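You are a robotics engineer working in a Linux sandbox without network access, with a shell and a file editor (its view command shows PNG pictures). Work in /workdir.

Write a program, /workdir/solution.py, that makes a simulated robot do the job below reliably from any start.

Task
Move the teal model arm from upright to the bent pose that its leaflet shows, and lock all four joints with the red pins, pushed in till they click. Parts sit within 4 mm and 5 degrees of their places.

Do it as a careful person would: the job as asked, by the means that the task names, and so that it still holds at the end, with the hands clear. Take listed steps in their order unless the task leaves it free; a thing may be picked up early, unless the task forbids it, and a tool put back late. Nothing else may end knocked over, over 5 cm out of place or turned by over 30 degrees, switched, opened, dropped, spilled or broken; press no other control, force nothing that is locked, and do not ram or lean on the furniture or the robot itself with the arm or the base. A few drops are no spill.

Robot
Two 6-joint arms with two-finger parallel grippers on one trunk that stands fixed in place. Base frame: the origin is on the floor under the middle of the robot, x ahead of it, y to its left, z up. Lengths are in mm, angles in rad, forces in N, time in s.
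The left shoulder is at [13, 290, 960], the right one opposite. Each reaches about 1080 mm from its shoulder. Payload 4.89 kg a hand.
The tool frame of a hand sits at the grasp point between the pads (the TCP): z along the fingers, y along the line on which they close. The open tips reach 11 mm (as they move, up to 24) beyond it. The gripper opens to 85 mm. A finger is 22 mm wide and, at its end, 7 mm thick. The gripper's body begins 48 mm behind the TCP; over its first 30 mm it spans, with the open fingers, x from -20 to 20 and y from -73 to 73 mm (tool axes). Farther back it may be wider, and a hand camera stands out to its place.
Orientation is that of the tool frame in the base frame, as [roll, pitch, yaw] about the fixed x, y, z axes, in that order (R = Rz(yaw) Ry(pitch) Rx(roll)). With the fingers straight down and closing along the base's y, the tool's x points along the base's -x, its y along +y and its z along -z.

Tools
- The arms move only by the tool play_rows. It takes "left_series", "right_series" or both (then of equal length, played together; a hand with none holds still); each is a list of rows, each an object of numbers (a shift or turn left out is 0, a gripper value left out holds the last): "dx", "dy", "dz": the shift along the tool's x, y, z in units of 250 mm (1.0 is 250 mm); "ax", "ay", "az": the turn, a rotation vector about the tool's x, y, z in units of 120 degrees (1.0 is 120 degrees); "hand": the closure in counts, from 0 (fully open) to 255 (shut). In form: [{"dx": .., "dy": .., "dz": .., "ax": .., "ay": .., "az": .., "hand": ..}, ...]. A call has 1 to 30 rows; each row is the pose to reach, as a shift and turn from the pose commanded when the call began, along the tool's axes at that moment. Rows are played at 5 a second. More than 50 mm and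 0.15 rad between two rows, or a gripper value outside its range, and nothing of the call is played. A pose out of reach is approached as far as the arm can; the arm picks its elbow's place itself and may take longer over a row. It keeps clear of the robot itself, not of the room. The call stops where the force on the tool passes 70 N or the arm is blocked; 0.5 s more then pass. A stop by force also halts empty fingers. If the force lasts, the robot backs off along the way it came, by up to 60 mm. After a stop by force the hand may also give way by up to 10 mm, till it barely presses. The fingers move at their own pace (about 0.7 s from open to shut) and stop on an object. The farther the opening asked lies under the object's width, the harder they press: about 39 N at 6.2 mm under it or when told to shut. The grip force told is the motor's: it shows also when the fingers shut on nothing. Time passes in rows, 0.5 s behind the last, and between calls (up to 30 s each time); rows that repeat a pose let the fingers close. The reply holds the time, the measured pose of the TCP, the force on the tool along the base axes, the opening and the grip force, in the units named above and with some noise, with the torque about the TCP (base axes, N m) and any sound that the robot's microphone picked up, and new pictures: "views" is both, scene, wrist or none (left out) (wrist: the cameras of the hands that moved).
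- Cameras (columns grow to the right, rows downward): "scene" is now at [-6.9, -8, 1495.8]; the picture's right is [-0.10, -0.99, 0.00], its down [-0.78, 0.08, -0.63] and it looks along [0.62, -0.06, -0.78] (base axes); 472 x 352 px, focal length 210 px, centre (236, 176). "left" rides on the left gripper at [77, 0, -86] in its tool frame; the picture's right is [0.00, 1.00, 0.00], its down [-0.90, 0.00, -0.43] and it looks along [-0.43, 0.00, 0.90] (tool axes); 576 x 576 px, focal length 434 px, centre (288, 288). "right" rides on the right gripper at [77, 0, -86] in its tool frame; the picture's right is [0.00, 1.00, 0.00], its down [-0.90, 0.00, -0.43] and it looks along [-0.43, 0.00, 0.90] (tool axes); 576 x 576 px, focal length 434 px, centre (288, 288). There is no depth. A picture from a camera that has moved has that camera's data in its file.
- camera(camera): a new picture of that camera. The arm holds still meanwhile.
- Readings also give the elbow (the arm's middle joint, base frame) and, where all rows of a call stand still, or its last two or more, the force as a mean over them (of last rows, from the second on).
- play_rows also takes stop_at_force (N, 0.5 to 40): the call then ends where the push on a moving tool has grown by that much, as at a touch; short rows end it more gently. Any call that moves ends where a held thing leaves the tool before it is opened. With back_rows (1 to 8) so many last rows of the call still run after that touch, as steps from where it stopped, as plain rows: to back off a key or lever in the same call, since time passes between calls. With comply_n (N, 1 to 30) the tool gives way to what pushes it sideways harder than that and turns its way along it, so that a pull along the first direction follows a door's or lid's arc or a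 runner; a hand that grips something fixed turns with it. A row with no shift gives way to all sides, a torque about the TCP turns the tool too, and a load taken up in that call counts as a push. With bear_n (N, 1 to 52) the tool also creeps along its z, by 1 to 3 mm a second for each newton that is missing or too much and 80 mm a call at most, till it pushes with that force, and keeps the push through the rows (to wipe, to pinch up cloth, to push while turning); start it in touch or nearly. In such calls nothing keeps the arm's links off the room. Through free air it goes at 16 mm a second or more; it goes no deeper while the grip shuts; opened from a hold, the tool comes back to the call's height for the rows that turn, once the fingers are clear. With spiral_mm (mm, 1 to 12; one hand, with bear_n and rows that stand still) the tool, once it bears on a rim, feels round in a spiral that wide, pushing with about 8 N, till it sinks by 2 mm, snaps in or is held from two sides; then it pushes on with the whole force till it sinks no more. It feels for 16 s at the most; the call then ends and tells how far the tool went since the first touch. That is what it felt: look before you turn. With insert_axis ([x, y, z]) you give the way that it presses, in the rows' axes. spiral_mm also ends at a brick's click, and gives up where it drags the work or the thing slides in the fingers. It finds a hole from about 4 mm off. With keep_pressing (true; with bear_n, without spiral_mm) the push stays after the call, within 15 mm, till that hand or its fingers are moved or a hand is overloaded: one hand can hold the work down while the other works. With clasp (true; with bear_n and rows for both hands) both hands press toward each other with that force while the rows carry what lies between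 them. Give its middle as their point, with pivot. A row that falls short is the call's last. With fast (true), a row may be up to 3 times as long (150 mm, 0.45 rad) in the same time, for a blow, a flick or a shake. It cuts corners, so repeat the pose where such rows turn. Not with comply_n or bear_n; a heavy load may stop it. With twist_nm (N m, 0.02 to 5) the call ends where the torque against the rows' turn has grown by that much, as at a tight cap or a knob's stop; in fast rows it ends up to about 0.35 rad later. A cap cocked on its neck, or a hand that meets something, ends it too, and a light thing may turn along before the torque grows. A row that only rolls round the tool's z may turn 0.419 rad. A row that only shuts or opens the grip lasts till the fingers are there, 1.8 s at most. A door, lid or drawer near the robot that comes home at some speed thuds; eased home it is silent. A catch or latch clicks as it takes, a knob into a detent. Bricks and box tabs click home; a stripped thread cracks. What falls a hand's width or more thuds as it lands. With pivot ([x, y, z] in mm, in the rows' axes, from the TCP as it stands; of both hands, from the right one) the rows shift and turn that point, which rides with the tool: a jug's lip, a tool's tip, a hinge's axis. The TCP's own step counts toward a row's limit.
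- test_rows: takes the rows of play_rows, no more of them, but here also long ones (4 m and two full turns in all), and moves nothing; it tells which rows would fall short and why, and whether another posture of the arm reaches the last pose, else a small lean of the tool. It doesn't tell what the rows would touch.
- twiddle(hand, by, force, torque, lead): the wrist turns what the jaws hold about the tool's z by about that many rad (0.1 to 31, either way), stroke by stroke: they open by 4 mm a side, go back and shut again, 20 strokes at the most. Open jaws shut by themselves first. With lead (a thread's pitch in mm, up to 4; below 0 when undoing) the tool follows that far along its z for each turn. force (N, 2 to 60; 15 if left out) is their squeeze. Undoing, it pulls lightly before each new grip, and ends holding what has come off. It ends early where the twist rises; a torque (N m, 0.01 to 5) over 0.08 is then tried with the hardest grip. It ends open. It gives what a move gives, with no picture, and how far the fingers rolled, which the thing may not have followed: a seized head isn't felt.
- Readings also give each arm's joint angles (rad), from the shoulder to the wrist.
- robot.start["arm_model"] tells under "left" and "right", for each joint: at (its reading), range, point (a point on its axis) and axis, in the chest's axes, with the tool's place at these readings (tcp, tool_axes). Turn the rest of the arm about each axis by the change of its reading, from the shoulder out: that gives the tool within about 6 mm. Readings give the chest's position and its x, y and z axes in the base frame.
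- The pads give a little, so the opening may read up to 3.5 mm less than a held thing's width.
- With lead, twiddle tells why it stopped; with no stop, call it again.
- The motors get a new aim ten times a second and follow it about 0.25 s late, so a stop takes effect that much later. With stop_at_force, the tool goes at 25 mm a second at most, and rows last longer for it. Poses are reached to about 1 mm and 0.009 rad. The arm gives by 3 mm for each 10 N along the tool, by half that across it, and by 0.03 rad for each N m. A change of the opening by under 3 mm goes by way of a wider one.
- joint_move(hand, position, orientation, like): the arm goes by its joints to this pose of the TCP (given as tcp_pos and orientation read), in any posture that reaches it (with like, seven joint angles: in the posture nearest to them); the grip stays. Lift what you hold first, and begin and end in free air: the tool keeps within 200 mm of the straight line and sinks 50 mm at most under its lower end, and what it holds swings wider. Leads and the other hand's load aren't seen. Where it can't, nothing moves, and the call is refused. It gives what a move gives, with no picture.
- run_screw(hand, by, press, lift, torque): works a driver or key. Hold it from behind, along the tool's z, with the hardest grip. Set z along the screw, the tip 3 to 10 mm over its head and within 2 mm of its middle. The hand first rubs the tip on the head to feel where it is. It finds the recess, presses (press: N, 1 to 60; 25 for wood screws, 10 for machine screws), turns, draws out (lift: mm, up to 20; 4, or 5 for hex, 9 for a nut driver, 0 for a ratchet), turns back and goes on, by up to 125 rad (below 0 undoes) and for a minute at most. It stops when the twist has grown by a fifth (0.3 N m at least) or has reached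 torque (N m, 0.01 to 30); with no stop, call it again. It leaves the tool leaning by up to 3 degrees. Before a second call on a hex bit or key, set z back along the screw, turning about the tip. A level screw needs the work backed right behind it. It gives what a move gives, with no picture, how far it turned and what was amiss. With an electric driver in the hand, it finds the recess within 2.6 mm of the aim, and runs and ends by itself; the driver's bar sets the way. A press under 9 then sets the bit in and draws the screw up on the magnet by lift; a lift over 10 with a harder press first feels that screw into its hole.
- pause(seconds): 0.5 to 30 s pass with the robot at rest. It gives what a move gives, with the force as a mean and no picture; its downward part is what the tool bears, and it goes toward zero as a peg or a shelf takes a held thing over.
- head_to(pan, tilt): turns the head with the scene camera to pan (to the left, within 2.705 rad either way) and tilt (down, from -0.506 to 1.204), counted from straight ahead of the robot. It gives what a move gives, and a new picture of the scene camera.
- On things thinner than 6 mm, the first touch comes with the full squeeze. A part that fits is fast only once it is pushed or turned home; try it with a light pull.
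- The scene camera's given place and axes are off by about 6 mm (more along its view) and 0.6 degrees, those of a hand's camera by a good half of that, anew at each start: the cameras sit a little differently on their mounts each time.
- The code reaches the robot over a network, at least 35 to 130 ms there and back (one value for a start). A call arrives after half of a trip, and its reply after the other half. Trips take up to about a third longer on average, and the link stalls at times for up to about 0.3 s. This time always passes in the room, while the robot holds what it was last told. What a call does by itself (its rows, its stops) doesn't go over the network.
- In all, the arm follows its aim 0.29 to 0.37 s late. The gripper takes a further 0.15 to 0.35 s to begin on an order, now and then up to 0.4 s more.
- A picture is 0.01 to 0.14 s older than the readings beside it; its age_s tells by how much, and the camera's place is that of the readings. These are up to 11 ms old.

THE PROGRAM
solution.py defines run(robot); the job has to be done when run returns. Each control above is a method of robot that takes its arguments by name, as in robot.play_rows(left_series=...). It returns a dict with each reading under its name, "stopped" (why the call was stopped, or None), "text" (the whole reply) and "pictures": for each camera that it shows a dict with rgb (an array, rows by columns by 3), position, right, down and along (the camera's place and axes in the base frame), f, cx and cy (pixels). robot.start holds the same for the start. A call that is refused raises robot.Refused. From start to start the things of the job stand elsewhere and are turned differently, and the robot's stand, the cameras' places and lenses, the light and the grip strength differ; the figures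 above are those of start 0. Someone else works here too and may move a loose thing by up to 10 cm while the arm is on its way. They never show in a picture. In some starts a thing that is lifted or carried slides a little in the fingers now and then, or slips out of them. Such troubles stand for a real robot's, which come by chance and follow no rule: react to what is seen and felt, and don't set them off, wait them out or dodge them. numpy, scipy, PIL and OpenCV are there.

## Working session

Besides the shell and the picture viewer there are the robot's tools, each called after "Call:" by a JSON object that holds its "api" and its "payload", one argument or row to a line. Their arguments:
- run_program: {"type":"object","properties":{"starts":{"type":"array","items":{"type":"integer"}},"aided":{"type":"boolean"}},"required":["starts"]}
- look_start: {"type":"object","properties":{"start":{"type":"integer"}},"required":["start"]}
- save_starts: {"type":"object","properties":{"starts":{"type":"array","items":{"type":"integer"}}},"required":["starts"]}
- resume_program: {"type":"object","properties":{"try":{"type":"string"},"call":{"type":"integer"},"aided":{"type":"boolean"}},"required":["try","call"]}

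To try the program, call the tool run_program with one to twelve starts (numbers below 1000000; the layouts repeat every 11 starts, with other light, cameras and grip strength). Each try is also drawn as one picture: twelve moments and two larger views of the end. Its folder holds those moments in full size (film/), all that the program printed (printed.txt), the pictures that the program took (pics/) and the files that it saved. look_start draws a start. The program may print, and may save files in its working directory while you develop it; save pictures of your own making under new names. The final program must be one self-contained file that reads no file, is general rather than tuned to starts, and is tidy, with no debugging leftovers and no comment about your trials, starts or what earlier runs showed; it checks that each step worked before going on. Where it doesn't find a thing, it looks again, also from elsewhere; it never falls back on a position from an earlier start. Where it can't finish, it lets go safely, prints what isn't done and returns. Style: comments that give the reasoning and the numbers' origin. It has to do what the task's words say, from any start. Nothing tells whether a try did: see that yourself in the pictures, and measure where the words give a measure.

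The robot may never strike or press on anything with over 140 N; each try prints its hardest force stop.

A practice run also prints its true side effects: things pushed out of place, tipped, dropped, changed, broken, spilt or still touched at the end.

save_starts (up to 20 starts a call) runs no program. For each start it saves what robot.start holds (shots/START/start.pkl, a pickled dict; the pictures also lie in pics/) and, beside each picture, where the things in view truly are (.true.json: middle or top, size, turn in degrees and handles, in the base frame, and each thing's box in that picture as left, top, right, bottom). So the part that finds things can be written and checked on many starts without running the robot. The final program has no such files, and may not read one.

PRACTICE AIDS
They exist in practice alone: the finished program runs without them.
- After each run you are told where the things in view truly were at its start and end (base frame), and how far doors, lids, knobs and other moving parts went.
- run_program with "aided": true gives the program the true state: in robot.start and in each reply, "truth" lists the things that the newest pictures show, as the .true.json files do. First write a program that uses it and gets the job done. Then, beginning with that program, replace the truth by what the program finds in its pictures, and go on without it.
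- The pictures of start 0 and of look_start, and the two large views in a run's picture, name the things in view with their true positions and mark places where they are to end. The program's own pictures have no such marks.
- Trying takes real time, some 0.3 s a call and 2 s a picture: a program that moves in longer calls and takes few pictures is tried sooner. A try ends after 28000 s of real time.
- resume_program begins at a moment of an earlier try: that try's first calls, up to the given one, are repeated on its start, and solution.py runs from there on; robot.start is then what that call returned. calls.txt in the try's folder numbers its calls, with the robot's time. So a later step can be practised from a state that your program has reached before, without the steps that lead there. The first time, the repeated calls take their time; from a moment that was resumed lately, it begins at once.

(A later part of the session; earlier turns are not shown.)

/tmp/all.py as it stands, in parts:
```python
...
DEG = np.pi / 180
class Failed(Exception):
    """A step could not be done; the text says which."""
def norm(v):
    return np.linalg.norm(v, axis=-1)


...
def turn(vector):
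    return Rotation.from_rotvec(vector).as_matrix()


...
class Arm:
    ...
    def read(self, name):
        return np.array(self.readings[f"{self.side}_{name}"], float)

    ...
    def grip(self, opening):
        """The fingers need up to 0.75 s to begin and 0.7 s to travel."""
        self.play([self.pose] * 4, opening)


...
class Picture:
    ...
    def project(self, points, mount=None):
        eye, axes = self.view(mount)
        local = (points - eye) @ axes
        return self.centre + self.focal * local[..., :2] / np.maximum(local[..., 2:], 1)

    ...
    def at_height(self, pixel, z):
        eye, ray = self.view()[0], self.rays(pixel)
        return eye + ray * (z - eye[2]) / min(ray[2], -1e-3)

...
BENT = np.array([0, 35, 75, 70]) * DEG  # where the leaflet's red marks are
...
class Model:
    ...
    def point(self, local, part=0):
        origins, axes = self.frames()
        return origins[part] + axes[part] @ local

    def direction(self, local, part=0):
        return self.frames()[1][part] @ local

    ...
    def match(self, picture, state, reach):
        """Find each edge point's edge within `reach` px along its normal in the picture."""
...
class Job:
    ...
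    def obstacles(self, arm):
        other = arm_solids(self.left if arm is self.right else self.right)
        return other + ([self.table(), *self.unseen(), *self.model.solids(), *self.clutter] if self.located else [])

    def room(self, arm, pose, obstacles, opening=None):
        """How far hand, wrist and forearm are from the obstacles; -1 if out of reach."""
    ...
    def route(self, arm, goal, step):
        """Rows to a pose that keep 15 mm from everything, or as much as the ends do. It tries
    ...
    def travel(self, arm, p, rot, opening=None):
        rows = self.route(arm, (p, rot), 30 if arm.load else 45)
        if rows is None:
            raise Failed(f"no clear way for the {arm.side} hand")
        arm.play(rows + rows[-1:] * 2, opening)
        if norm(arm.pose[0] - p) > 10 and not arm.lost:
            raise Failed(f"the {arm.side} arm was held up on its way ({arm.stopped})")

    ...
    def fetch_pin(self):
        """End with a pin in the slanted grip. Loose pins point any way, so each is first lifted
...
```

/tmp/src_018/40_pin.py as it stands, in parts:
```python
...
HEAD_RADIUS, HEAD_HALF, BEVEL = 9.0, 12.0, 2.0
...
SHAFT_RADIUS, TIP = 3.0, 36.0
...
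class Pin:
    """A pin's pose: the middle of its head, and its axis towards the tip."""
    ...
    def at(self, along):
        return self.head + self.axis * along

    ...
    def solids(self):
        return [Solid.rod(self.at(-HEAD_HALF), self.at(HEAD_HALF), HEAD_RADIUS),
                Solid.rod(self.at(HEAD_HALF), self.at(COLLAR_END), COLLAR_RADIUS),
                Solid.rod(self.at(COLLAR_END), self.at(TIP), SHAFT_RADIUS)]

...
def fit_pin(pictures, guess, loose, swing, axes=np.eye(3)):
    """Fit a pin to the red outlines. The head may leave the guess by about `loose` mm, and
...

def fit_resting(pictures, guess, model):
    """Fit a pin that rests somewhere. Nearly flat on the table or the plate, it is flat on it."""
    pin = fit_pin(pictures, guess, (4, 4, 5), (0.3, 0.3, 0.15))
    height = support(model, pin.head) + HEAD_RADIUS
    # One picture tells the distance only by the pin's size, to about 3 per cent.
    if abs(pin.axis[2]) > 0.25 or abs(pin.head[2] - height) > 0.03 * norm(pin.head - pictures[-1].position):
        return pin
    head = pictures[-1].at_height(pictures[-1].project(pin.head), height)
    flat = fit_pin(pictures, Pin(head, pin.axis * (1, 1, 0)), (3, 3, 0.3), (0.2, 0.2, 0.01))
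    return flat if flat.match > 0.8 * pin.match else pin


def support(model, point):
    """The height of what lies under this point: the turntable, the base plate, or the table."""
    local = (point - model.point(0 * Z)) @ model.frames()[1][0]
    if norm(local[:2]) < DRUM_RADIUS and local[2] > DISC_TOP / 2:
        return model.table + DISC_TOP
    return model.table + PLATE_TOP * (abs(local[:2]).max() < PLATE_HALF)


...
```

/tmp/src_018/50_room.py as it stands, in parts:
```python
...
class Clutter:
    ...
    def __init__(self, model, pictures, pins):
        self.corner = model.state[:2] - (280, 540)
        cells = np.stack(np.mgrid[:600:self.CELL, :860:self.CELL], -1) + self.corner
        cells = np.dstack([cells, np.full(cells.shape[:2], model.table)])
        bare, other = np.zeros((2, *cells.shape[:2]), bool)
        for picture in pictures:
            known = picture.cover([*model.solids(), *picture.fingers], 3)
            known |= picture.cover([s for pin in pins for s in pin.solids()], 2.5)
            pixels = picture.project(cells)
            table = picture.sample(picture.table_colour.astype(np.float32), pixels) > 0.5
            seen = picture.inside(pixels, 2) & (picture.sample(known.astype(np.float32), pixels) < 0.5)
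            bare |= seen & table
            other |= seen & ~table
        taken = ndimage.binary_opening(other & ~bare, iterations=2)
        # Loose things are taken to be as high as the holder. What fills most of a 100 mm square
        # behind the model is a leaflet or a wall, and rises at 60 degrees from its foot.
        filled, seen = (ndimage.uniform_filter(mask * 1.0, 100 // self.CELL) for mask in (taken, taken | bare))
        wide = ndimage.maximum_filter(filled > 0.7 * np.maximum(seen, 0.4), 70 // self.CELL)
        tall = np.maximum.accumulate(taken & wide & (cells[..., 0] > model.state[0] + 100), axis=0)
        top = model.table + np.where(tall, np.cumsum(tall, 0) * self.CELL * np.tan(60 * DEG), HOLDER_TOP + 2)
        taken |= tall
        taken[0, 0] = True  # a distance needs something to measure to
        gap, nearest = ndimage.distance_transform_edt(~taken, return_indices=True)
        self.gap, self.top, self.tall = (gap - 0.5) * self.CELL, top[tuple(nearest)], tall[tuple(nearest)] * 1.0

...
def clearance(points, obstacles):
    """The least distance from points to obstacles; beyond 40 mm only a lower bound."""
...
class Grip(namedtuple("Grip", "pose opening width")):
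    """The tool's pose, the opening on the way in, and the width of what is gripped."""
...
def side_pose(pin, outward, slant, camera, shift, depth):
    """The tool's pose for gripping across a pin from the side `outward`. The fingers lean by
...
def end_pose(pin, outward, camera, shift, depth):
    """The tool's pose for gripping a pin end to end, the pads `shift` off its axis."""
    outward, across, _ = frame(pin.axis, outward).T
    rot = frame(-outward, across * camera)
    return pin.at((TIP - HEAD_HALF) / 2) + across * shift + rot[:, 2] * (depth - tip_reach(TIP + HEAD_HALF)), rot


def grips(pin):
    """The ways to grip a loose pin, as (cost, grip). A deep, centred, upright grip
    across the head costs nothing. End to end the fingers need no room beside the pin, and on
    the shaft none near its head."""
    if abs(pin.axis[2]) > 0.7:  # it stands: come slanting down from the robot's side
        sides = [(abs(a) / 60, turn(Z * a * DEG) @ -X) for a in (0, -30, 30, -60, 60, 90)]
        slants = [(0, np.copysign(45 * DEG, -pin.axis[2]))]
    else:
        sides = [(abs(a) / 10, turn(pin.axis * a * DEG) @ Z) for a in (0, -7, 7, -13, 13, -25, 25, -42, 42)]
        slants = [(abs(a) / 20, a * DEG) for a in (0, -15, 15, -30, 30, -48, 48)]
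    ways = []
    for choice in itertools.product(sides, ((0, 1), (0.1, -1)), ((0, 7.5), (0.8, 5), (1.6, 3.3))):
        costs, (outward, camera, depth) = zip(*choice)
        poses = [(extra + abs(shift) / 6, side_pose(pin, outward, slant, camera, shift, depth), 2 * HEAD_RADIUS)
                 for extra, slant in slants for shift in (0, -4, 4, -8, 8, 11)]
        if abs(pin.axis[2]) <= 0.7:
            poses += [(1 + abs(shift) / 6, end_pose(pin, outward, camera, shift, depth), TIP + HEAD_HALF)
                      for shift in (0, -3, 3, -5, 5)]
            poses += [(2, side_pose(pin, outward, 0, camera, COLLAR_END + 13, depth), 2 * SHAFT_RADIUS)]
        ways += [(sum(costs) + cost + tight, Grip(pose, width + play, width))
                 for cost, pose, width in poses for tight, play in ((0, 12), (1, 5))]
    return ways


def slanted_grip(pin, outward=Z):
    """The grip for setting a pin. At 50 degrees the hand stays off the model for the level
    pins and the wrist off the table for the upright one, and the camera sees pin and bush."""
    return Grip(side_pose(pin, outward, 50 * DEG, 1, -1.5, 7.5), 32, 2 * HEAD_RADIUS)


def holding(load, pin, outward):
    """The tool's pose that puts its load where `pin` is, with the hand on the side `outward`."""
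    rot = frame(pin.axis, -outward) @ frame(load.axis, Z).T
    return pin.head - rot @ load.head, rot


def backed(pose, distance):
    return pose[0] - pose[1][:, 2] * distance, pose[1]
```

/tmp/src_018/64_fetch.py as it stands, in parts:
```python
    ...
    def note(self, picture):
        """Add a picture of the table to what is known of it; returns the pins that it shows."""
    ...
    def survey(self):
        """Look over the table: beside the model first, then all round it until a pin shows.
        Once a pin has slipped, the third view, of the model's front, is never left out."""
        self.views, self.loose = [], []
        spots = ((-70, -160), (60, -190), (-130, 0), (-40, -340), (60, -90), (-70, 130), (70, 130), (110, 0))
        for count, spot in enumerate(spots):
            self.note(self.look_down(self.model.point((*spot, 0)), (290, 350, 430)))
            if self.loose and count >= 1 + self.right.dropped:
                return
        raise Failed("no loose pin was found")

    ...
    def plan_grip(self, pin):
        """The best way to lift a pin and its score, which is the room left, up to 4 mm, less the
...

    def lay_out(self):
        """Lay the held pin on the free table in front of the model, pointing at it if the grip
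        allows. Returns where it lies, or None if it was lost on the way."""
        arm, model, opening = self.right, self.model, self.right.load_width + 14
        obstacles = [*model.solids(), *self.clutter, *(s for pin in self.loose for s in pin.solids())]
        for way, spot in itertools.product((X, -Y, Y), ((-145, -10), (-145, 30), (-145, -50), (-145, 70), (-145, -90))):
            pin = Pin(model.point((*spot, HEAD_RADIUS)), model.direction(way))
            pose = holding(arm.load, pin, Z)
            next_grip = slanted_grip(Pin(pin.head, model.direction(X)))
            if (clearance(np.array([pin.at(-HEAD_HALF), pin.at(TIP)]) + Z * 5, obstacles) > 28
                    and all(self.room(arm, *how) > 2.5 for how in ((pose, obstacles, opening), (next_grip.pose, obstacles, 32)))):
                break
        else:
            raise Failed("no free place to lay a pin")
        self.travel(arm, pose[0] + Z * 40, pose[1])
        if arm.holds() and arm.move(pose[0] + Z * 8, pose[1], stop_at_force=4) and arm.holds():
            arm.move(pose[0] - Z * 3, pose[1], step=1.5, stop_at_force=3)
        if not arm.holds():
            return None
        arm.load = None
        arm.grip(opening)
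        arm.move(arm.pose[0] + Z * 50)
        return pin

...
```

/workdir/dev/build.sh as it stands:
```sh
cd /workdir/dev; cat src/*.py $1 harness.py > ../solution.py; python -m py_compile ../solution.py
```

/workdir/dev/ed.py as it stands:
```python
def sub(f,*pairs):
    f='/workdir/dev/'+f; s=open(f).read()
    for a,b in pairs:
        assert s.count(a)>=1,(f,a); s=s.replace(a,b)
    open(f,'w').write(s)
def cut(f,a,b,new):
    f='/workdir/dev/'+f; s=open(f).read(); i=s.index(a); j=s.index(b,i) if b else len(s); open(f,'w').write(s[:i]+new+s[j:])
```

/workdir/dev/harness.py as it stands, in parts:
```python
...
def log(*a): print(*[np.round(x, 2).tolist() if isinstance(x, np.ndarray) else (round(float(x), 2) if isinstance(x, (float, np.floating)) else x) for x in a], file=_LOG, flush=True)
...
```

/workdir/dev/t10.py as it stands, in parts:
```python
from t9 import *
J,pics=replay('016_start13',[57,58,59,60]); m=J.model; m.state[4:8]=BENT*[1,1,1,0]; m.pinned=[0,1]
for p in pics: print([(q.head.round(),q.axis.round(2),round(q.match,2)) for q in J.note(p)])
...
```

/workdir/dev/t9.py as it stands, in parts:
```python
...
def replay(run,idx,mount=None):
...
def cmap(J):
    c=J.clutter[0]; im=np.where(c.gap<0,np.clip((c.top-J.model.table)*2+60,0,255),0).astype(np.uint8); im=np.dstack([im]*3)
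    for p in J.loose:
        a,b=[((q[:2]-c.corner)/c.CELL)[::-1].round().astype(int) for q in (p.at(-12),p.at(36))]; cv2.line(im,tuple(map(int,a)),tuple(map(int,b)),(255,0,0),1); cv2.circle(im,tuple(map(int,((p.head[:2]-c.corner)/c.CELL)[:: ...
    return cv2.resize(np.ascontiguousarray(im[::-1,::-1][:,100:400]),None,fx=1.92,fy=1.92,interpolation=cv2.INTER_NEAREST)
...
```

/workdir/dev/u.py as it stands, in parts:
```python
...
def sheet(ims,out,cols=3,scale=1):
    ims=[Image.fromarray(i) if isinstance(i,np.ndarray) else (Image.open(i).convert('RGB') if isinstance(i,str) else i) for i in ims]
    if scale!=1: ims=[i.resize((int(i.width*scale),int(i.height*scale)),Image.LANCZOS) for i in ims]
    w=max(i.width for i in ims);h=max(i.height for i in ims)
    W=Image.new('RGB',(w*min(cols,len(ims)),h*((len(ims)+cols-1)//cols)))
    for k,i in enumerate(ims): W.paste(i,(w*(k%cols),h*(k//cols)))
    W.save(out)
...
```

View /workdir/pics/a.png

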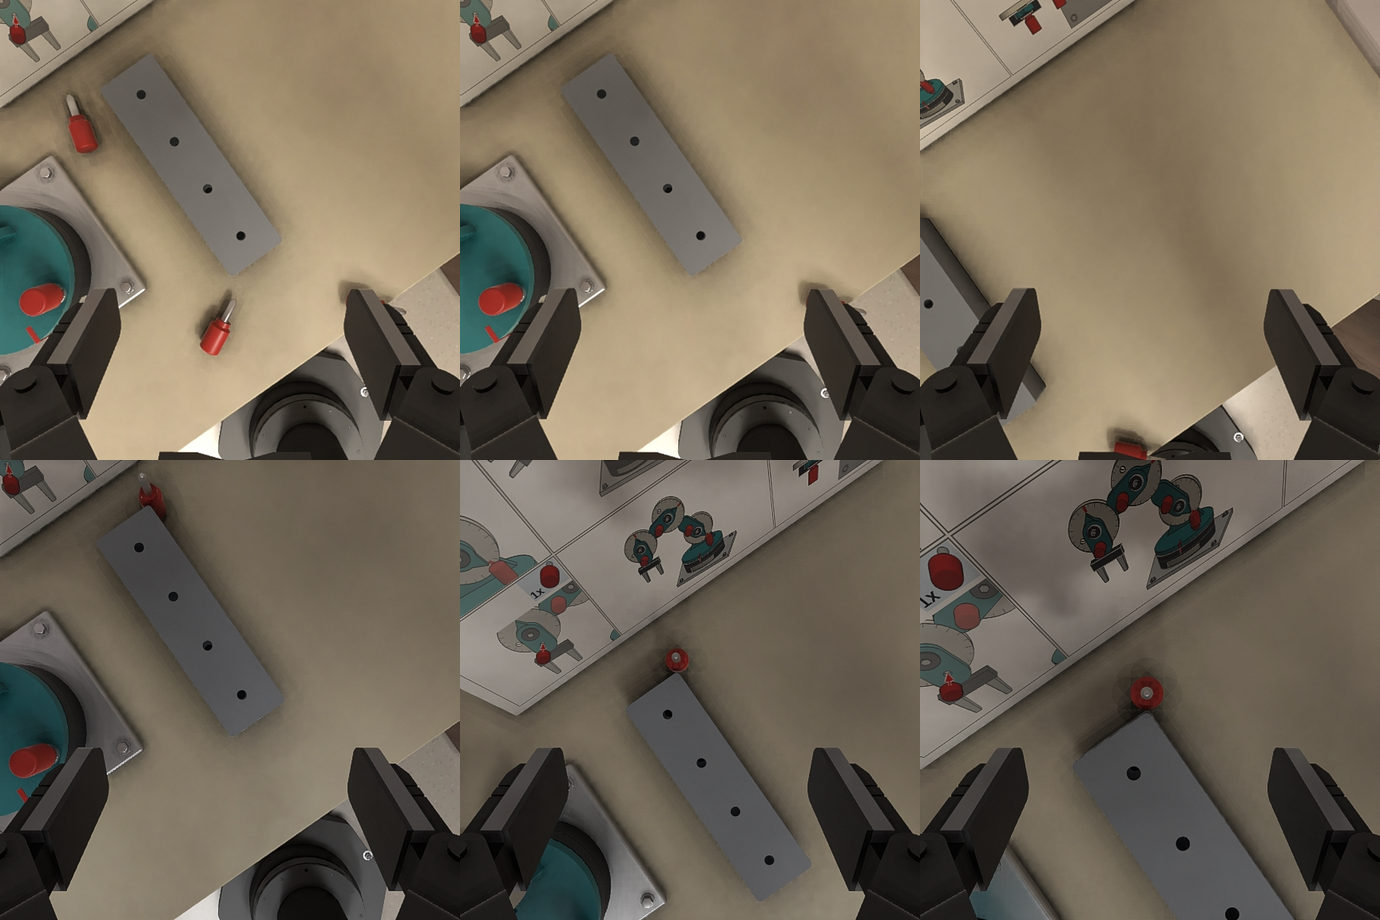

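```bash
cd /workdir/dev; cat > slips.py <<'EOF'
import glob,re,sys
for d in sorted(glob.glob('/workdir/runs/0[12]*')):
    if d[14:17]<sys.argv[1]: continue
    try: L=open(d+'/log.txt').read().split('\n')
    except: continue
    for i,l in enumerate(L):
        if 'left the tool' in l:
            prev=[x for x in L[:i] if re.match(r'#\d+ t=',x)][-1]
            g=lambda x:[round(float(v)) for v in re.search(r'\[(.*?)\]',x)[1].split(',')]
            seen={x.split()[0] for y in L[:i] if ' pic ' in y for x in re.findall(r'\((.*?)\)',y)}
            new=None
            for y in L[i:]:
                if ' pic ' in y:
                    n=[x for x in re.findall(r'\((.*?)\)',y) if x.split()[0] not in seen and not re.match(r'62[01],-3[56],774|65[56],9,828|64[567],67,870',x)]
                    if n: new=n; break
            print(d[14:],l.split()[3][:22],'rows',l.split()[4],'from',g(prev),'stop',g(l),'->',new)
EOF
python slips.py 013
```

```text
014_start2 insert<lock<work rows 16 from [610, 9, 843] stop [636, 8, 845] -> ['550,-74,729 y18 t90']
014_start3 travel<lay_out<fetch_p rows 26 from [759, -100, 801] stop [619, -52, 911] -> ['684,-117,729 y-115 t90']
016_start11 pick<fetch_pin<lock rows 6 from [648, -236, 748] stop [648, -235, 790] -> ['640,-290,729 y175 t90']
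016_start11 travel<lay_out<fetch_p rows 30 from [721, -278, 795] stop [691, -239, 794] -> ['698,-204,742 y11 t135']
016_start11 pick<fetch_pin<lock rows 6 from [636, -30, 799] stop [629, -32, 817] -> None
017_start16 travel<lay_out<fetch_p rows 27 from [529, 10, 797] stop [521, 1, 792] -> ['512,-12,744 y10 t180']
017_start16 travel<lay_out<fetch_p rows 23 from [757, -200, 793] stop [648, -177, 792] -> ['730,-238,729 y-150 t90']
018_start21 travel<lay_out<fetch_p rows 15 from [532, -88, 790] stop [530, -82, 790] -> ['526,-118,729 y172 t90']
018_start23 travel<lay_out<fetch_p rows 8 from [511, -45, 787] stop [511, -22, 786] -> ['580,-50,731 y-92 t94']
018_start26 travel<lay_out<fetch_p rows 28 from [526, -262, 797] stop [519, -162, 791] -> ['462,-229,729 y134 t90']
018_start27 travel<insert<lock rows 27 from [498, -14, 796] stop [531, -21, 814] -> ['471,21,729 y-110 t90']
018_start27 travel<lay_out<fetch_p rows 11 from [512, -196, 795] stop [509, -56, 787] -> ['624,-73,737 y-137 t90']
018_start27 travel<lay_out<fetch_p rows 23 from [757, -202, 792] stop [677, -195, 792] -> ['743,-200,744 y-84 t180']
```

```bash
cd /workdir/dev; cat > e1.py <<'EOF'
from ed import *
cut('src/50_room.py','def grips(pin):','def slanted_grip','''def grips(pin):
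    """The ways to grip a loose pin, as (cost, grip). A deep, centred, upright grip
    across the head costs nothing. End to end the fingers need no room beside the pin, and on
    the shaft none near its head."""
    stands = abs(pin.axis[2]) > 0.7
    if stands:  # come slanting down, if possible from the robot's side
        sides = [(abs(a) / 60, turn(Z * a * DEG) @ -X) for a in range(-150, 181, 15)]
        slants = [(0, np.copysign(45 * DEG, -pin.axis[2]))]
    else:
        sides = [(abs(a) / 10, turn(pin.axis * a * DEG) @ Z) for a in (0, -7, 7, -13, 13, -25, 25, -42, 42)]
        slants = [(abs(a) / 20, a * DEG) for a in (0, -15, 15, -30, 30, -48, 48)]
    ways = []
    for choice in itertools.product(sides, ((0, 1), (0.1, -1)), ((0, 7.5), (0.8, 5), (1.6, 3.3))):
        costs, (outward, camera, depth) = zip(*choice)
        poses = [(extra + abs(shift) / 6, side_pose(pin, outward, slant, camera, shift, depth), 2 * HEAD_RADIUS)
                 for extra, slant in slants for shift in (0, -4, 4, -8, 8, 11)]
        if not stands:
            poses += [(1 + abs(shift) / 6, end_pose(pin, outward, camera, shift, depth), TIP + HEAD_HALF)
                      for shift in (0, -3, 3, -5, 5)]
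        # On the shaft, far enough out for the pads' 22 mm to miss the collar.
        poses += [(2, side_pose(pin, outward, slants[0][1], camera, 31 if stands else 29, depth), 2 * SHAFT_RADIUS)]
        ways += [(sum(costs) + cost + tight, Grip(pose, width + play, width))
                 for cost, pose, width in poses for tight, play in ((0, 12), (1, 5))]
    return ways


''')
cut('src/40_pin.py','def fit_resting','def support','''def fit_resting(pictures, guess, model):
    """Fit a pin that rests somewhere. If it nearly lies flat on the table or the model, or nearly
    stands on its head there, it does so exactly."""
    pin = fit_pin(pictures, guess, (4, 4, 5), (0.3, 0.3, 0.15))
    # One picture tells the distance only by the pin's size: to 3 per cent, or to 6 end on.
    if abs(pin.axis[2]) < 0.25:
        height, axis, swing, doubt = HEAD_RADIUS, pin.axis * (1, 1, 0), 0.2, 0.03
    else:
        height, axis, swing, doubt = HEAD_HALF, Z, 0.01, 0.06
    height += support(model, pin.head)
    if pin.axis @ axis < 0.9 or abs(pin.head[2] - height) > doubt * norm(pin.head - pictures[-1].position):
        return pin
    head = pictures[-1].at_height(pictures[-1].project(pin.head), height)
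    exact = fit_pin(pictures, Pin(head, axis), (3, 3, 0.3), (swing, swing, 0.01))
    return exact if exact.match > 0.8 * pin.match else pin


''')
sub('src/50_room.py',('''        # Loose things are taken to be as high''','''        # The table's near edge is the last row in front of the model that is a third not table;
        # what lies before it is the floor.
        width = cells[0, :, 1] < model.state[1] + 150
        rows = (taken[:, width].sum(1) > (taken | bare)[:, width].sum(1) / 3) & (cells[:, 0, 0] < model.state[0] - 120)
        taken[:np.flatnonzero(np.r_[True, rows])[-1] + 1, width] = False
        # Loose things are taken to be as high'''))
cut('src/64_fetch.py','        spots = ((-70, -160)','        for count, spot','''        grid = sorted(itertools.product(range(-170, 161, 110), range(-450, 211, 110)), key=lambda s: np.hypot(s[0] + 60, s[1] + 120))
        spots = [(-70, -160), (60, -190), (-130, 0), *grid[1:]]
''')
cut('src/64_fetch.py','    def lay_out(self):','        self.travel(arm, pose[0] + Z * 40','''    def lay_out(self):
        """Lay the held pin on the free table beside or before the model, as far from the table's
        edge as there is room, and pointing away from the robot if the grip allows. Returns where
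        it lies, or None if it was lost on the way."""
        arm, model, opening = self.right, self.model, self.right.load_width + 14
        things = [*self.clutter, *(s for pin in self.loose for s in pin.solids())]
        spots = [(-75, -105), *itertools.product((-120, -145), (-90, -50, -10, 30, 70))]
        for way, spot in itertools.product((X, -Y, Y), spots):
            pin = Pin(model.point((*spot, HEAD_RADIUS)), model.direction(way))
            pose = holding(arm.load, pin, Z)
            next_grip = slanted_grip(Pin(pin.head, model.direction(X)))
            if (clearance(np.array([pin.at(-HEAD_HALF), pin.at(TIP)]) + Z * 5, things) > 28
                    and all(self.room(arm, place, model.solids() + things, width) > 4
                            for place, width in ((pose, opening), (backed(pose, 30), opening), (next_grip.pose, 32)))):
                break
        else:
            raise Failed("no free place to lay a pin")
''')
EOF
python e1.py
cat > t12.py <<'EOF'
from t9 import *
import time
ims=[]
for run,idx,pinned in (('018_start27',[71,72,73,74],[0,1,2]),('018_start26',[48,49,50,51],[0,1,2]),('016_start13',[57,58,59,60],[0,1])):
    J,pics=replay(run,idx); m=J.model; m.state[4:8]=BENT; m.pinned=pinned
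    for p in pics: print([(q.head.round(1),q.axis.round(2),round(q.match,2)) for q in J.note(p)])
    if '26' in run: J.loose=[Pin(np.array([470.6,-220.7,729]),np.array([-.72,-.69,0]))]
    for p in J.loose:
        t=time.time(); g,s=J.plan_grip(p); print(p.head,g and (g.pose[1][:,2],g.pose[1][:,0],g.opening),s,time.time()-t)
    ims.append(cmap(J))
u.sheet(ims,'/workdir/pics/a.png',3,.6)
EOF
python t12.py
```

```text
[(array([ 743.9, -200. ,  732.6]), array([-0., -0.,  1.]), np.float64(0.61))]
[(array([ 743.6, -199.7,  732.7]), array([-0., -0.,  1.]), np.float64(0.76))]
[]
[(array([ 743.1, -199.8,  732.7]), array([-0., -0.,  1.]), np.float64(0.75))]
[ 743.1  -199.81  732.7 ] (array([ 0.5 , -0.5 , -0.71]), array([ 0.5 , -0.5 ,  0.71]), 18.0) 0.761336507657171 0.4249696731567383
[]
[]
[]
[]
[ 470.6 -220.7  729. ] (array([-0., -0., -1.]), array([-0.72, -0.69,  0.  ]), 18.0) 1.2000000000000002 1.026808738708496
[]
[]
[(array([609.1,  10.2, 776.3]), array([0.99, 0.14, 0.  ]), np.float64(0.77)), (array([569.2, -33.4, 732.3]), array([0., 0., 1.]), np.float64(0.79))]
[(array([608.7,   9.7, 776.4]), array([ 0.99,  0.16, -0.  ]), np.float64(1.19)), (array([568.8, -33.8, 732.3]), array([-0.,  0.,  1.]), np.float64(0.94))]
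[608.66   9.69 776.36] (array([ 0.26,  0.04, -0.97]), array([-0.95, -0.16, -0.26]), 30.0) 2.35 1.477036476135254
[568.75 -33.8  732.34] (array([ 0.71, -0.  , -0.71]), array([0.71, 0.  , 0.71]), 30.0) 2.666666666666667 0.4431941509246826
```

View /workdir/pics/a.png

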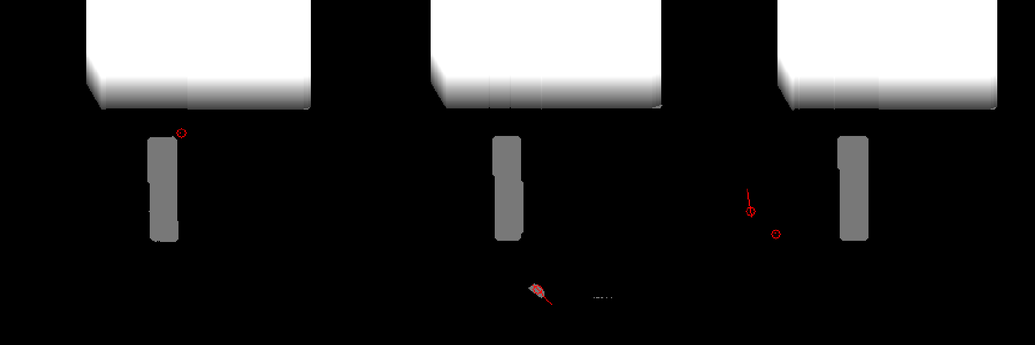

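```bash
cd /workdir/dev; cat > exp4.py <<'EOF'


# ---- practice only: drop the last pin again and again to exercise recovery
_lock = Job.lock
def _lk(self, joint):
    arm = self.right
    if joint == 3:
        rng = np.random.default_rng(int(abs(arm.pose[0]).sum() * 1000))
        for n in range(10):
            self.fetch_pin()
            for _ in range(200):
                head = np.array([rng.uniform(570, 770), rng.uniform(-280, 30), 720 + rng.uniform(55, 85)])
                a, t = rng.uniform(-1.5, 1.5), rng.uniform(-0.2, 0.9)
                pose = holding(arm.load, Pin(head, (np.cos(a) * np.cos(t), np.sin(a) * np.cos(t), -np.sin(t))), Z)
                if self.room(arm, pose, self.obstacles(arm)) > 12 and self.route(arm, pose, 30): break
            self.travel(arm, *pose)
            log('DROP', n, head); arm.load = None; arm.dropped = True; arm.grip(36)
    return _lock(self, joint)
Job.lock = _lk
EOF
sh build.sh exp4.py
```

```text
(no output)
```

Call:
{"api": "run_program", "payload": {
  "starts": [28,29,30,31,32,33],
  "aided": true
}}

```text
start 28: the program ran to its end; ended at 1601 s after 688 calls; force stops 0; side effects: none; picture: runs/019_start28/film.png
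truly, at the start (base frame, mm): lock pin middle [664.0, -129.0, 729.0], turned 116.0 degrees; lock pin middle [636.0, -276.0, 729.0], turned 40.0 degrees; lock pin middle [568.0, -242.0, 729.0], turned -132.0 degrees; lock pin middle [719.0, -136.0, 729.0], turned -113.0 degrees; model arm forearm middle [656.0, -4.0, 952.0], turned to -0.0 degrees (shut -15.0, open 95.0); model arm hand middle [648.0, -12.0, 1010.0], turned to -0.0 degrees (shut -15.0, open 90.0); model arm upper link middle [664.0, 3.0, 869.0], turned to -0.0 degrees (shut -15.0, open 55.0); backup battery middle [585.0, 275.0, 748.0], turned -87.0 degrees; model arm turntable middle [664.0, 4.0, 779.0], turned to 45.0 degrees (shut -20.0, open 65.0); fuse packet middle [490.0, 270.0, 748.0], turned -95.0 degrees; servo motor middle [397.0, 275.0, 749.0], turned -84.0 degrees; brown mailer right inner wall middle [446.0, 366.0, 741.0], turned to 0.0 degrees (shut 90.0, open 0.0); pin holder middle [645.0, -170.0, 734.0], turned -90.0 degrees; brown mailer right wall top middle [446.0, 400.0, 741.0], turned to 0.0 degrees (shut 90.0, open 0.0); brown mailer right back ear middle [534.0, 445.0, 741.0], turned to 0.0 degrees (shut 90.0, open 0.0); brown mailer right lid wing middle [623.0, 455.0, 741.0], turned to 0.0 degrees (shut 90.0, open 0.0)
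truly, at the end (base frame, mm): lock pin middle [646.0, 67.0, 870.0], turned 96.0 degrees; lock pin middle [621.0, -36.0, 774.0], turned 68.0 degrees; lock pin middle [656.0, 9.0, 828.0], turned -90.0 degrees; lock pin middle [636.0, 122.0, 827.0], turned 90.0 degrees; model arm upper link middle [667.0, 30.0, 858.0], turned to 34.9 degrees (shut -15.0, open 55.0); model arm forearm middle [657.0, 99.0, 859.0], turned to 74.8 degrees (shut -15.0, open 95.0); model arm hand middle [646.0, 122.0, 816.0], turned to 70.0 degrees (shut -15.0, open 90.0); model arm turntable middle [668.0, -5.0, 779.0], turned to -0.2 degrees (shut -20.0, open 65.0); fuse packet middle [490.0, 270.0, 748.0], turned -95.0 degrees; backup battery middle [585.0, 275.0, 748.0], turned -87.0 degrees; pin holder middle [645.0, -170.0, 734.0], turned -90.0 degrees; brown mailer right inner wall middle [446.0, 366.0, 741.0], turned to 0.0 degrees (shut 90.0, open 0.0); brown mailer right wall top middle [446.0, 400.0, 741.0], turned to 0.0 degrees (shut 90.0, open 0.0); servo motor middle [397.0, 275.0, 749.0], turned -84.0 degrees; brown mailer right outer wall middle [446.0, 435.0, 741.0], turned to -0.0 degrees (shut 90.0, open 0.0); brown mailer right back ear middle [534.0, 445.0, 741.0], turned to 0.0 degrees (shut 90.0, open 0.0)
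truly, parts that move: model arm forearm turns from -15 (shut) to 95 (open) degrees: -0 at the start, -0 to 75.3 on the way, 74.8 at the end; model arm hand turns from -15 (shut) to 90 (open) degrees: -0 at the start, -0 to 70.3 on the way, 70 at the end; model arm upper link turns from -15 (shut) to 55 (open) degrees: -0 at the start, -0.3 to 35.2 on the way, 34.9 at the end; model arm turntable turns from -20 (shut) to 65 (open) degrees: 45 at the start, -1.6 to 45 on the way, -0.2 at the end; brown mailer right inner wall turns from 90 (shut) to 0 (open) degrees: 0 at the start, 0 to 0 on the way, 0 at the end; brown mailer right wall top turns from 90 (shut) to 0 (open) degrees: 0 at the start, 0 to 0 on the way, 0 at the end; brown mailer right back ear turns from 90 (shut) to 0 (open) degrees: 0 at the start, 0 to 0 on the way, 0 at the end; brown mailer right lid wing turns from 90 (shut) to 0 (open) degrees: 0 at the start, 0 to 0 on the way, 0 at the end
Done: the model arm is bent and its four pins are home.

start 29: the program ran to its end; ended at 1047 s after 439 calls; force stops 0; side effects: ma pin0 on the floor; picture: runs/019_start29/film.png
truly, at the start (base frame, mm): lock pin middle [638.0, -74.0, 737.0], turned -127.0 degrees; lock pin middle [511.0, -203.0, 729.0], turned -163.0 degrees; lock pin middle [725.0, -258.0, 729.0], turned 128.0 degrees; lock pin middle [649.0, -221.0, 729.0], turned 150.0 degrees; model arm hand middle [648.0, -12.0, 1010.0], turned to -0.0 degrees (shut -15.0, open 90.0); model arm forearm middle [656.0, -4.0, 952.0], turned to -0.0 degrees (shut -15.0, open 95.0); model arm upper link middle [664.0, 3.0, 869.0], turned to -0.0 degrees (shut -15.0, open 55.0); fuse packet middle [490.0, 270.0, 748.0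], turned -95.0 degrees; backup battery middle [585.0, 275.0, 748.0], turned -87.0 degrees; model arm turntable middle [664.0, 4.0, 779.0], turned to 45.0 degrees (shut -20.0, open 65.0); servo motor middle [397.0, 275.0, 749.0], turned -84.0 degrees; brown mailer right inner wall middle [446.0, 366.0, 741.0], turned to 0.0 degrees (shut 90.0, open 0.0); pin holder middle [645.0, -170.0, 734.0], turned -90.0 degrees; brown mailer right wall top middle [446.0, 400.0, 741.0], turned to 0.0 degrees (shut 90.0, open 0.0); brown mailer right back ear middle [534.0, 445.0, 741.0], turned to 0.0 degrees (shut 90.0, open 0.0); brown mailer right outer wall middle [446.0, 435.0, 741.0], turned to -0.0 degrees (shut 90.0, open 0.0)
truly, at the end (base frame, mm): lock pin middle [-168.0, 229.0, 9.0], turned -175.0 degrees; model arm forearm middle [657.0, 99.0, 858.0], turned to 75.4 degrees (shut -15.0, open 95.0); model arm hand middle [646.0, 121.0, 815.0], turned to 70.2 degrees (shut -15.0, open 90.0); model arm upper link middle [667.0, 30.0, 858.0], turned to 35.3 degrees (shut -15.0, open 55.0); backup battery middle [585.0, 275.0, 748.0], turned -87.0 degrees; model arm turntable middle [668.0, -5.0, 779.0], turned to -0.3 degrees (shut -20.0, open 65.0); fuse packet middle [490.0, 270.0, 748.0], turned -95.0 degrees; brown mailer right lid wing middle [623.0, 455.0, 741.0], turned to 0.0 degrees (shut 90.0, open 0.0); leaflet middle [874.0, 535.0, 873.0], turned -90.0 degrees; brown mailer right back ear middle [534.0, 445.0, 741.0], turned to 0.0 degrees (shut 90.0, open 0.0); brown mailer right inner wall middle [446.0, 366.0, 741.0], turned to 0.0 degrees (shut 90.0, open 0.0); brown mailer right wall top middle [446.0, 400.0, 741.0], turned to 0.0 degrees (shut 90.0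, open 0.0); servo motor middle [397.0, 275.0, 749.0], turned -84.0 degrees; brown mailer right outer wall middle [446.0, 435.0, 741.0], turned to -0.0 degrees (shut 90.0, open 0.0); brown mailer tuck flap middle [706.0, 565.0, 741.0], turned to -0.0 degrees (shut 90.0, open 0.0); brown mailer right front ear middle [358.0, 445.0, 741.0], turned to -0.0 degrees (shut 90.0, open 0.0)
truly, parts that move: model arm hand turns from -15 (shut) to 90 (open) degrees: -0 at the start, -0 to 70.4 on the way, 70.2 at the end; model arm forearm turns from -15 (shut) to 95 (open) degrees: -0 at the start, -0 to 75.6 on the way, 75.4 at the end; model arm upper link turns from -15 (shut) to 55 (open) degrees: -0 at the start, -0 to 35.4 on the way, 35.3 at the end; model arm turntable turns from -20 (shut) to 65 (open) degrees: 45 at the start, -1.8 to 45 on the way, -0.3 at the end; brown mailer right inner wall turns from 90 (shut) to 0 (open) degrees: 0 at the start, 0 to 0 on the way, 0 at the end; brown mailer right wall top turns from 90 (shut) to 0 (open) degrees: 0 at the start, 0 to 0 on the way, 0 at the end; brown mailer right back ear turns from 90 (shut) to 0 (open) degrees: 0 at the start, 0 to 0 on the way, 0 at the end; brown mailer right outer wall turns from 90 (shut) to 0 (open) degrees: -0 at the start, -0 to -0 on the way, -0 at the end
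Stopped: no loose pin was found. Joints still to lock: wrist.

start 30: the program ran to its end; ended at 661 s after 280 calls; force stops 1, the hardest at 70 N; side effects: ma pin0 on the floor; picture: runs/019_start30/film.png
truly, at the start (base frame, mm): lock pin middle [729.0, -251.0, 729.0], turned -148.0 degrees; lock pin middle [638.0, -88.0, 730.0], turned 28.0 degrees; lock pin middle [608.0, -296.0, 729.0], turned -88.0 degrees; lock pin middle [676.0, -115.0, 729.0], turned 51.0 degrees; model arm hand middle [648.0, -12.0, 1010.0], turned to -0.0 degrees (shut -15.0, open 90.0); model arm forearm middle [656.0, -4.0, 952.0], turned to -0.0 degrees (shut -15.0, open 95.0); model arm upper link middle [664.0, 3.0, 869.0], turned to -0.0 degrees (shut -15.0, open 55.0); model arm turntable middle [664.0, 4.0, 779.0], turned to 45.0 degrees (shut -20.0, open 65.0); backup battery middle [585.0, 275.0, 748.0], turned -87.0 degrees; fuse packet middle [490.0, 270.0, 748.0], turned -95.0 degrees; servo motor middle [397.0, 275.0, 749.0], turned -84.0 degrees; brown mailer right inner wall middle [446.0, 366.0, 741.0], turned to 0.0 degrees (shut 90.0, open 0.0); brown mailer right wall top middle [446.0, 400.0, 741.0], turned to 0.0 degrees (shut 90.0, open 0.0); brown mailer right back ear middle [534.0, 445.0, 741.0], turned to 0.0 degrees (shut 90.0, open 0.0); pin holder middle [645.0, -170.0, 734.0], turned -90.0 degrees; brown mailer right outer wall middle [446.0, 435.0, 741.0], turned to -0.0 degrees (shut 90.0, open 0.0)
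truly, at the end (base frame, mm): lock pin middle [656.0, 9.0, 828.0], turned -90.0 degrees; lock pin middle [646.0, 67.0, 870.0], turned -90.0 degrees; leaflet middle [875.0, -274.0, 853.0], turned -98.0 degrees; model arm upper link middle [667.0, 30.0, 858.0], turned to 35.0 degrees (shut -15.0, open 55.0); model arm turntable middle [668.0, -5.0, 779.0], turned to -0.3 degrees (shut -20.0, open 65.0); pin holder middle [645.0, -170.0, 734.0], turned -90.0 degrees; model arm forearm middle [657.0, 99.0, 858.0], turned to 75.4 degrees (shut -15.0, open 95.0); model arm hand middle [646.0, 121.0, 815.0], turned to 70.2 degrees (shut -15.0, open 90.0); brown mailer right inner wall middle [446.0, 366.0, 741.0], turned to 0.0 degrees (shut 90.0, open 0.0); fuse packet middle [490.0, 270.0, 748.0], turned -95.0 degrees; brown mailer right wall top middle [446.0, 400.0, 741.0], turned to 0.0 degrees (shut 90.0, open 0.0); servo motor middle [397.0, 275.0, 749.0], turned -84.0 degrees; brown mailer right outer wall middle [446.0, 435.0, 741.0], turned to -0.0 degrees (shut 90.0, open 0.0); brown mailer right back ear middle [534.0, 445.0, 741.0], turned to 0.0 degrees (shut 90.0, open 0.0); backup battery middle [585.0, 275.0, 748.0], turned -87.0 degrees; brown mailer right front ear middle [358.0, 445.0, 741.0], turned to -0.0 degrees (shut 90.0, open 0.0)
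truly, parts that move: model arm hand turns from -15 (shut) to 90 (open) degrees: -0 at the start, -0 to 70.3 on the way, 70.2 at the end; model arm forearm turns from -15 (shut) to 95 (open) degrees: -0 at the start, -0 to 75.5 on the way, 75.4 at the end; model arm upper link turns from -15 (shut) to 55 (open) degrees: -0 at the start, -0 to 35.4 on the way, 35 at the end; model arm turntable turns from -20 (shut) to 65 (open) degrees: 45 at the start, -1.3 to 45 on the way, -0.3 at the end; brown mailer right inner wall turns from 90 (shut) to 0 (open) degrees: 0 at the start, 0 to 0 on the way, 0 at the end; brown mailer right wall top turns from 90 (shut) to 0 (open) degrees: 0 at the start, 0 to 0 on the way, 0 at the end; brown mailer right back ear turns from 90 (shut) to 0 (open) degrees: 0 at the start, 0 to 0 on the way, 0 at the end; brown mailer right outer wall turns from 90 (shut) to 0 (open) degrees: -0 at the start, -0 to -0 on the way, -0 at the end
Stopped: the right arm was held up on its way (stopped in row 5 (right hand): the force on the tool passed its limit at 70 N (the readings are from after the stop); the commanded pose is now the measured one). Joints still to lock: wrist.

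start 31: the program ran to its end; ended at 1369 s after 619 calls; force stops 0; side effects: none; picture: runs/019_start31/film.png
truly, at the start (base frame, mm): lock pin middle [509.0, -159.0, 729.0], turned -59.0 degrees; lock pin middle [716.0, -114.0, 729.0], turned -161.0 degrees; lock pin middle [537.0, -218.0, 752.0], turned 69.0 degrees; model arm hand middle [648.0, -12.0, 1010.0], turned to -0.0 degrees (shut -15.0, open 90.0); model arm forearm middle [656.0, -4.0, 952.0], turned to -0.0 degrees (shut -15.0, open 95.0); model arm upper link middle [664.0, 3.0, 869.0], turned to -0.0 degrees (shut -15.0, open 55.0); model arm turntable middle [664.0, 4.0, 779.0], turned to 45.0 degrees (shut -20.0, open 65.0); backup battery middle [585.0, 275.0, 748.0], turned -87.0 degrees; fuse packet middle [490.0, 270.0, 748.0], turned -95.0 degrees; servo motor middle [397.0, 275.0, 749.0], turned -84.0 degrees; pin holder middle [610.0, -180.0, 734.0], turned -83.0 degrees; brown mailer right inner wall middle [446.0, 366.0, 741.0], turned to 0.0 degrees (shut 90.0, open 0.0); brown mailer right wall top middle [446.0, 400.0, 741.0], turned to 0.0 degrees (shut 90.0, open 0.0)
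truly, at the end (base frame, mm): lock pin middle [646.0, 67.0, 870.0], turned -90.0 degrees; lock pin middle [656.0, 9.0, 828.0], turned -90.0 degrees; lock pin middle [636.0, 121.0, 826.0], turned -89.0 degrees; lock pin middle [621.0, -36.0, 774.0], turned 115.0 degrees; model arm upper link middle [667.0, 30.0, 858.0], turned to 35.1 degrees (shut -15.0, open 55.0); model arm forearm middle [657.0, 99.0, 858.0], turned to 75.3 degrees (shut -15.0, open 95.0); model arm hand middle [645.0, 121.0, 815.0], turned to 70.0 degrees (shut -15.0, open 90.0); model arm turntable middle [668.0, -5.0, 779.0], turned to -0.0 degrees (shut -20.0, open 65.0); fuse packet middle [490.0, 270.0, 748.0], turned -95.0 degrees; backup battery middle [585.0, 275.0, 748.0], turned -87.0 degrees; pin holder middle [610.0, -180.0, 734.0], turned -83.0 degrees; brown mailer right inner wall middle [446.0, 366.0, 741.0], turned to 0.0 degrees (shut 90.0, open 0.0); brown mailer right wall top middle [446.0, 400.0, 741.0], turned to 0.0 degrees (shut 90.0, open 0.0); servo motor middle [397.0, 275.0, 749.0], turned -84.0 degrees; brown mailer right outer wall middle [446.0, 435.0, 741.0], turned to -0.0 degrees (shut 90.0, open 0.0); brown mailer right back ear middle [534.0, 445.0, 741.0], turned to 0.0 degrees (shut 90.0, open 0.0)
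truly, parts that move: model arm hand turns from -15 (shut) to 90 (open) degrees: -0 at the start, -0 to 70 on the way, 70 at the end; model arm forearm turns from -15 (shut) to 95 (open) degrees: -0 at the start, -0 to 75.7 on the way, 75.3 at the end; model arm upper link turns from -15 (shut) to 55 (open) degrees: -0 at the start, -0 to 35.5 on the way, 35.1 at the end; model arm turntable turns from -20 (shut) to 65 (open) degrees: 45 at the start, -1.4 to 45.2 on the way, -0 at the end; brown mailer right inner wall turns from 90 (shut) to 0 (open) degrees: 0 at the start, 0 to 0 on the way, 0 at the end; brown mailer right wall top turns from 90 (shut) to 0 (open) degrees: 0 at the start, 0 to 0 on the way, 0 at the end; brown mailer right back ear turns from 90 (shut) to 0 (open) degrees: 0 at the start, 0 to 0 on the way, 0 at the end; brown mailer right outer wall turns from 90 (shut) to 0 (open) degrees: -0 at the start, -0 to -0 on the way, -0 at the end
Done: the model arm is bent and its four pins are home.

start 32: the program ran to its end; ended at 1619 s after 729 calls; force stops 0; side effects: none; picture: runs/019_start32/film.png
truly, at the start (base frame, mm): lock pin middle [550.0, -262.0, 729.0], turned -8.0 degrees; lock pin middle [529.0, -195.0, 729.0], turned 55.0 degrees; lock pin middle [654.0, -276.0, 729.0], turned -48.0 degrees; lock pin middle [751.0, -128.0, 729.0], turned -157.0 degrees; model arm hand middle [648.0, -12.0, 1010.0], turned to -0.0 degrees (shut -15.0, open 90.0); model arm forearm middle [656.0, -4.0, 952.0], turned to -0.0 degrees (shut -15.0, open 95.0); model arm upper link middle [664.0, 3.0, 869.0], turned to -0.0 degrees (shut -15.0, open 55.0); model arm turntable middle [664.0, 4.0, 779.0], turned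 to 45.0 degrees (shut -20.0, open 65.0); backup battery middle [585.0, 275.0, 748.0], turned -87.0 degrees; fuse packet middle [490.0, 270.0, 748.0], turned -95.0 degrees; pin holder middle [645.0, -170.0, 734.0], turned -90.0 degrees; servo motor middle [397.0, 275.0, 749.0], turned -84.0 degrees; leaflet middle [879.0, -275.0, 853.0], turned -90.0 degrees
truly, at the end (base frame, mm): lock pin middle [637.0, 121.0, 826.0], turned 90.0 degrees; lock pin middle [646.0, 67.0, 870.0], turned 89.0 degrees; lock pin middle [656.0, 9.0, 828.0], turned -90.0 degrees; lock pin middle [621.0, -36.0, 774.0], turned 47.0 degrees; model arm upper link middle [667.0, 30.0, 858.0], turned to 35.2 degrees (shut -15.0, open 55.0); model arm forearm middle [657.0, 99.0, 858.0], turned to 75.2 degrees (shut -15.0, open 95.0); model arm hand middle [646.0, 121.0, 815.0], turned to 70.0 degrees (shut -15.0, open 90.0); model arm turntable middle [668.0, -5.0, 779.0], turned to -0.3 degrees (shut -20.0, open 65.0); fuse packet middle [490.0, 270.0, 748.0], turned -95.0 degrees; backup battery middle [585.0, 275.0, 748.0], turned -87.0 degrees; pin holder middle [645.0, -170.0, 734.0], turned -90.0 degrees; brown mailer right inner wall middle [446.0, 366.0, 741.0], turned to 0.0 degrees (shut 90.0, open 0.0); brown mailer right wall top middle [446.0, 400.0, 741.0], turned to 0.0 degrees (shut 90.0, open 0.0); servo motor middle [397.0, 275.0, 749.0], turned -84.0 degrees; brown mailer right outer wall middle [446.0, 435.0, 741.0], turned to -0.0 degrees (shut 90.0, open 0.0); brown mailer right back ear middle [534.0, 445.0, 741.0], turned to 0.0 degrees (shut 90.0, open 0.0)
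truly, parts that move: model arm hand turns from -15 (shut) to 90 (open) degrees: -0 at the start, -0 to 70.5 on the way, 70 at the end; model arm forearm turns from -15 (shut) to 95 (open) degrees: -0 at the start, -0 to 75.6 on the way, 75.2 at the end; model arm upper link turns from -15 (shut) to 55 (open) degrees: -0 at the start, -0.1 to 35.5 on the way, 35.2 at the end; model arm turntable turns from -20 (shut) to 65 (open) degrees: 45 at the start, -1.1 to 45.1 on the way, -0.3 at the end; brown mailer right inner wall turns from 90 (shut) to 0 (open) degrees: 0 at the start, 0 to 0 on the way, 0 at the end; brown mailer right wall top turns from 90 (shut) to 0 (open) degrees: 0 at the start, 0 to 0 on the way, 0 at the end; brown mailer right outer wall turns from 90 (shut) to 0 (open) degrees: -0 at the start, -0 to -0 on the way, -0 at the end; brown mailer right back ear turns from 90 (shut) to 0 (open) degrees: 0 at the start, 0 to 0 on the way, 0 at the end
Done: the model arm is bent and its four pins are home.

start 33: the program ran to its end; ended at 1483 s after 634 calls; force stops 0; side effects: none; picture: runs/019_start33/film.png
truly, at the start (base frame, mm): lock pin middle [504.0, -207.0, 729.0], turned -91.0 degrees; lock pin middle [723.0, -267.0, 729.0], turned -11.0 degrees; lock pin middle [647.0, -247.0, 729.0], turned 173.0 degrees; lock pin middle [574.0, -242.0, 729.0], turned -105.0 degrees; model arm hand middle [648.0, -12.0, 1010.0], turned to -0.0 degrees (shut -15.0, open 90.0); model arm forearm middle [656.0, -4.0, 952.0], turned to -0.0 degrees (shut -15.0, open 95.0); model arm upper link middle [664.0, 3.0, 869.0], turned to -0.0 degrees (shut -15.0, open 55.0); model arm turntable middle [664.0, 4.0, 779.0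], turned to 45.0 degrees (shut -20.0, open 65.0); pin holder middle [645.0, -170.0, 734.0], turned -90.0 degrees; backup battery middle [585.0, 275.0, 748.0], turned -87.0 degrees; fuse packet middle [490.0, 270.0, 748.0], turned -95.0 degrees; servo motor middle [397.0, 275.0, 749.0], turned -84.0 degrees; brown mailer right inner wall middle [446.0, 366.0, 741.0], turned to 0.0 degrees (shut 90.0, open 0.0)
truly, at the end (base frame, mm): lock pin middle [656.0, 9.0, 828.0], turned -90.0 degrees; lock pin middle [747.0, -174.0, 729.0], turned -161.0 degrees; pin holder middle [645.0, -170.0, 734.0], turned -90.0 degrees; model arm turntable middle [668.0, -5.0, 779.0], turned to -0.3 degrees (shut -20.0, open 65.0); model arm upper link middle [667.0, 30.0, 858.0], turned to 35.3 degrees (shut -15.0, open 55.0); leaflet middle [867.0, -257.0, 853.0], turned -91.0 degrees; model arm forearm middle [657.0, 99.0, 858.0], turned to 75.4 degrees (shut -15.0, open 95.0); model arm hand middle [646.0, 121.0, 815.0], turned to 70.4 degrees (shut -15.0, open 90.0); brown mailer right inner wall middle [446.0, 366.0, 741.0], turned to 0.0 degrees (shut 90.0, open 0.0); fuse packet middle [490.0, 270.0, 748.0], turned -95.0 degrees; brown mailer right wall top middle [446.0, 400.0, 741.0], turned to 0.0 degrees (shut 90.0, open 0.0); servo motor middle [397.0, 275.0, 749.0], turned -84.0 degrees; brown mailer right outer wall middle [446.0, 435.0, 741.0], turned to -0.0 degrees (shut 90.0, open 0.0); brown mailer right back ear middle [534.0, 445.0, 741.0], turned to 0.0 degrees (shut 90.0, open 0.0); backup battery middle [585.0, 275.0, 748.0], turned -87.0 degrees; brown mailer right front ear middle [358.0, 445.0, 741.0], turned to -0.0 degrees (shut 90.0, open 0.0)
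truly, parts that move: model arm hand turns from -15 (shut) to 90 (open) degrees: -0 at the start, -0 to 70.4 on the way, 70.4 at the end; model arm forearm turns from -15 (shut) to 95 (open) degrees: -0 at the start, -0 to 75.4 on the way, 75.4 at the end; model arm upper link turns from -15 (shut) to 55 (open) degrees: -0 at the start, -0 to 35.4 on the way, 35.3 at the end; model arm turntable turns from -20 (shut) to 65 (open) degrees: 45 at the start, -1 to 45 on the way, -0.3 at the end; brown mailer right inner wall turns from 90 (shut) to 0 (open) degrees: 0 at the start, 0 to 0 on the way, 0 at the end; brown mailer right wall top turns from 90 (shut) to 0 (open) degrees: 0 at the start, 0 to 0 on the way, 0 at the end; brown mailer right back ear turns from 90 (shut) to 0 (open) degrees: 0 at the start, 0 to 0 on the way, 0 at the end; brown mailer right outer wall turns from 90 (shut) to 0 (open) degrees: -0 at the start, -0 to -0 on the way, -0 at the end
Stopped: no pin could be picked up. Joints still to lock: wrist.
```

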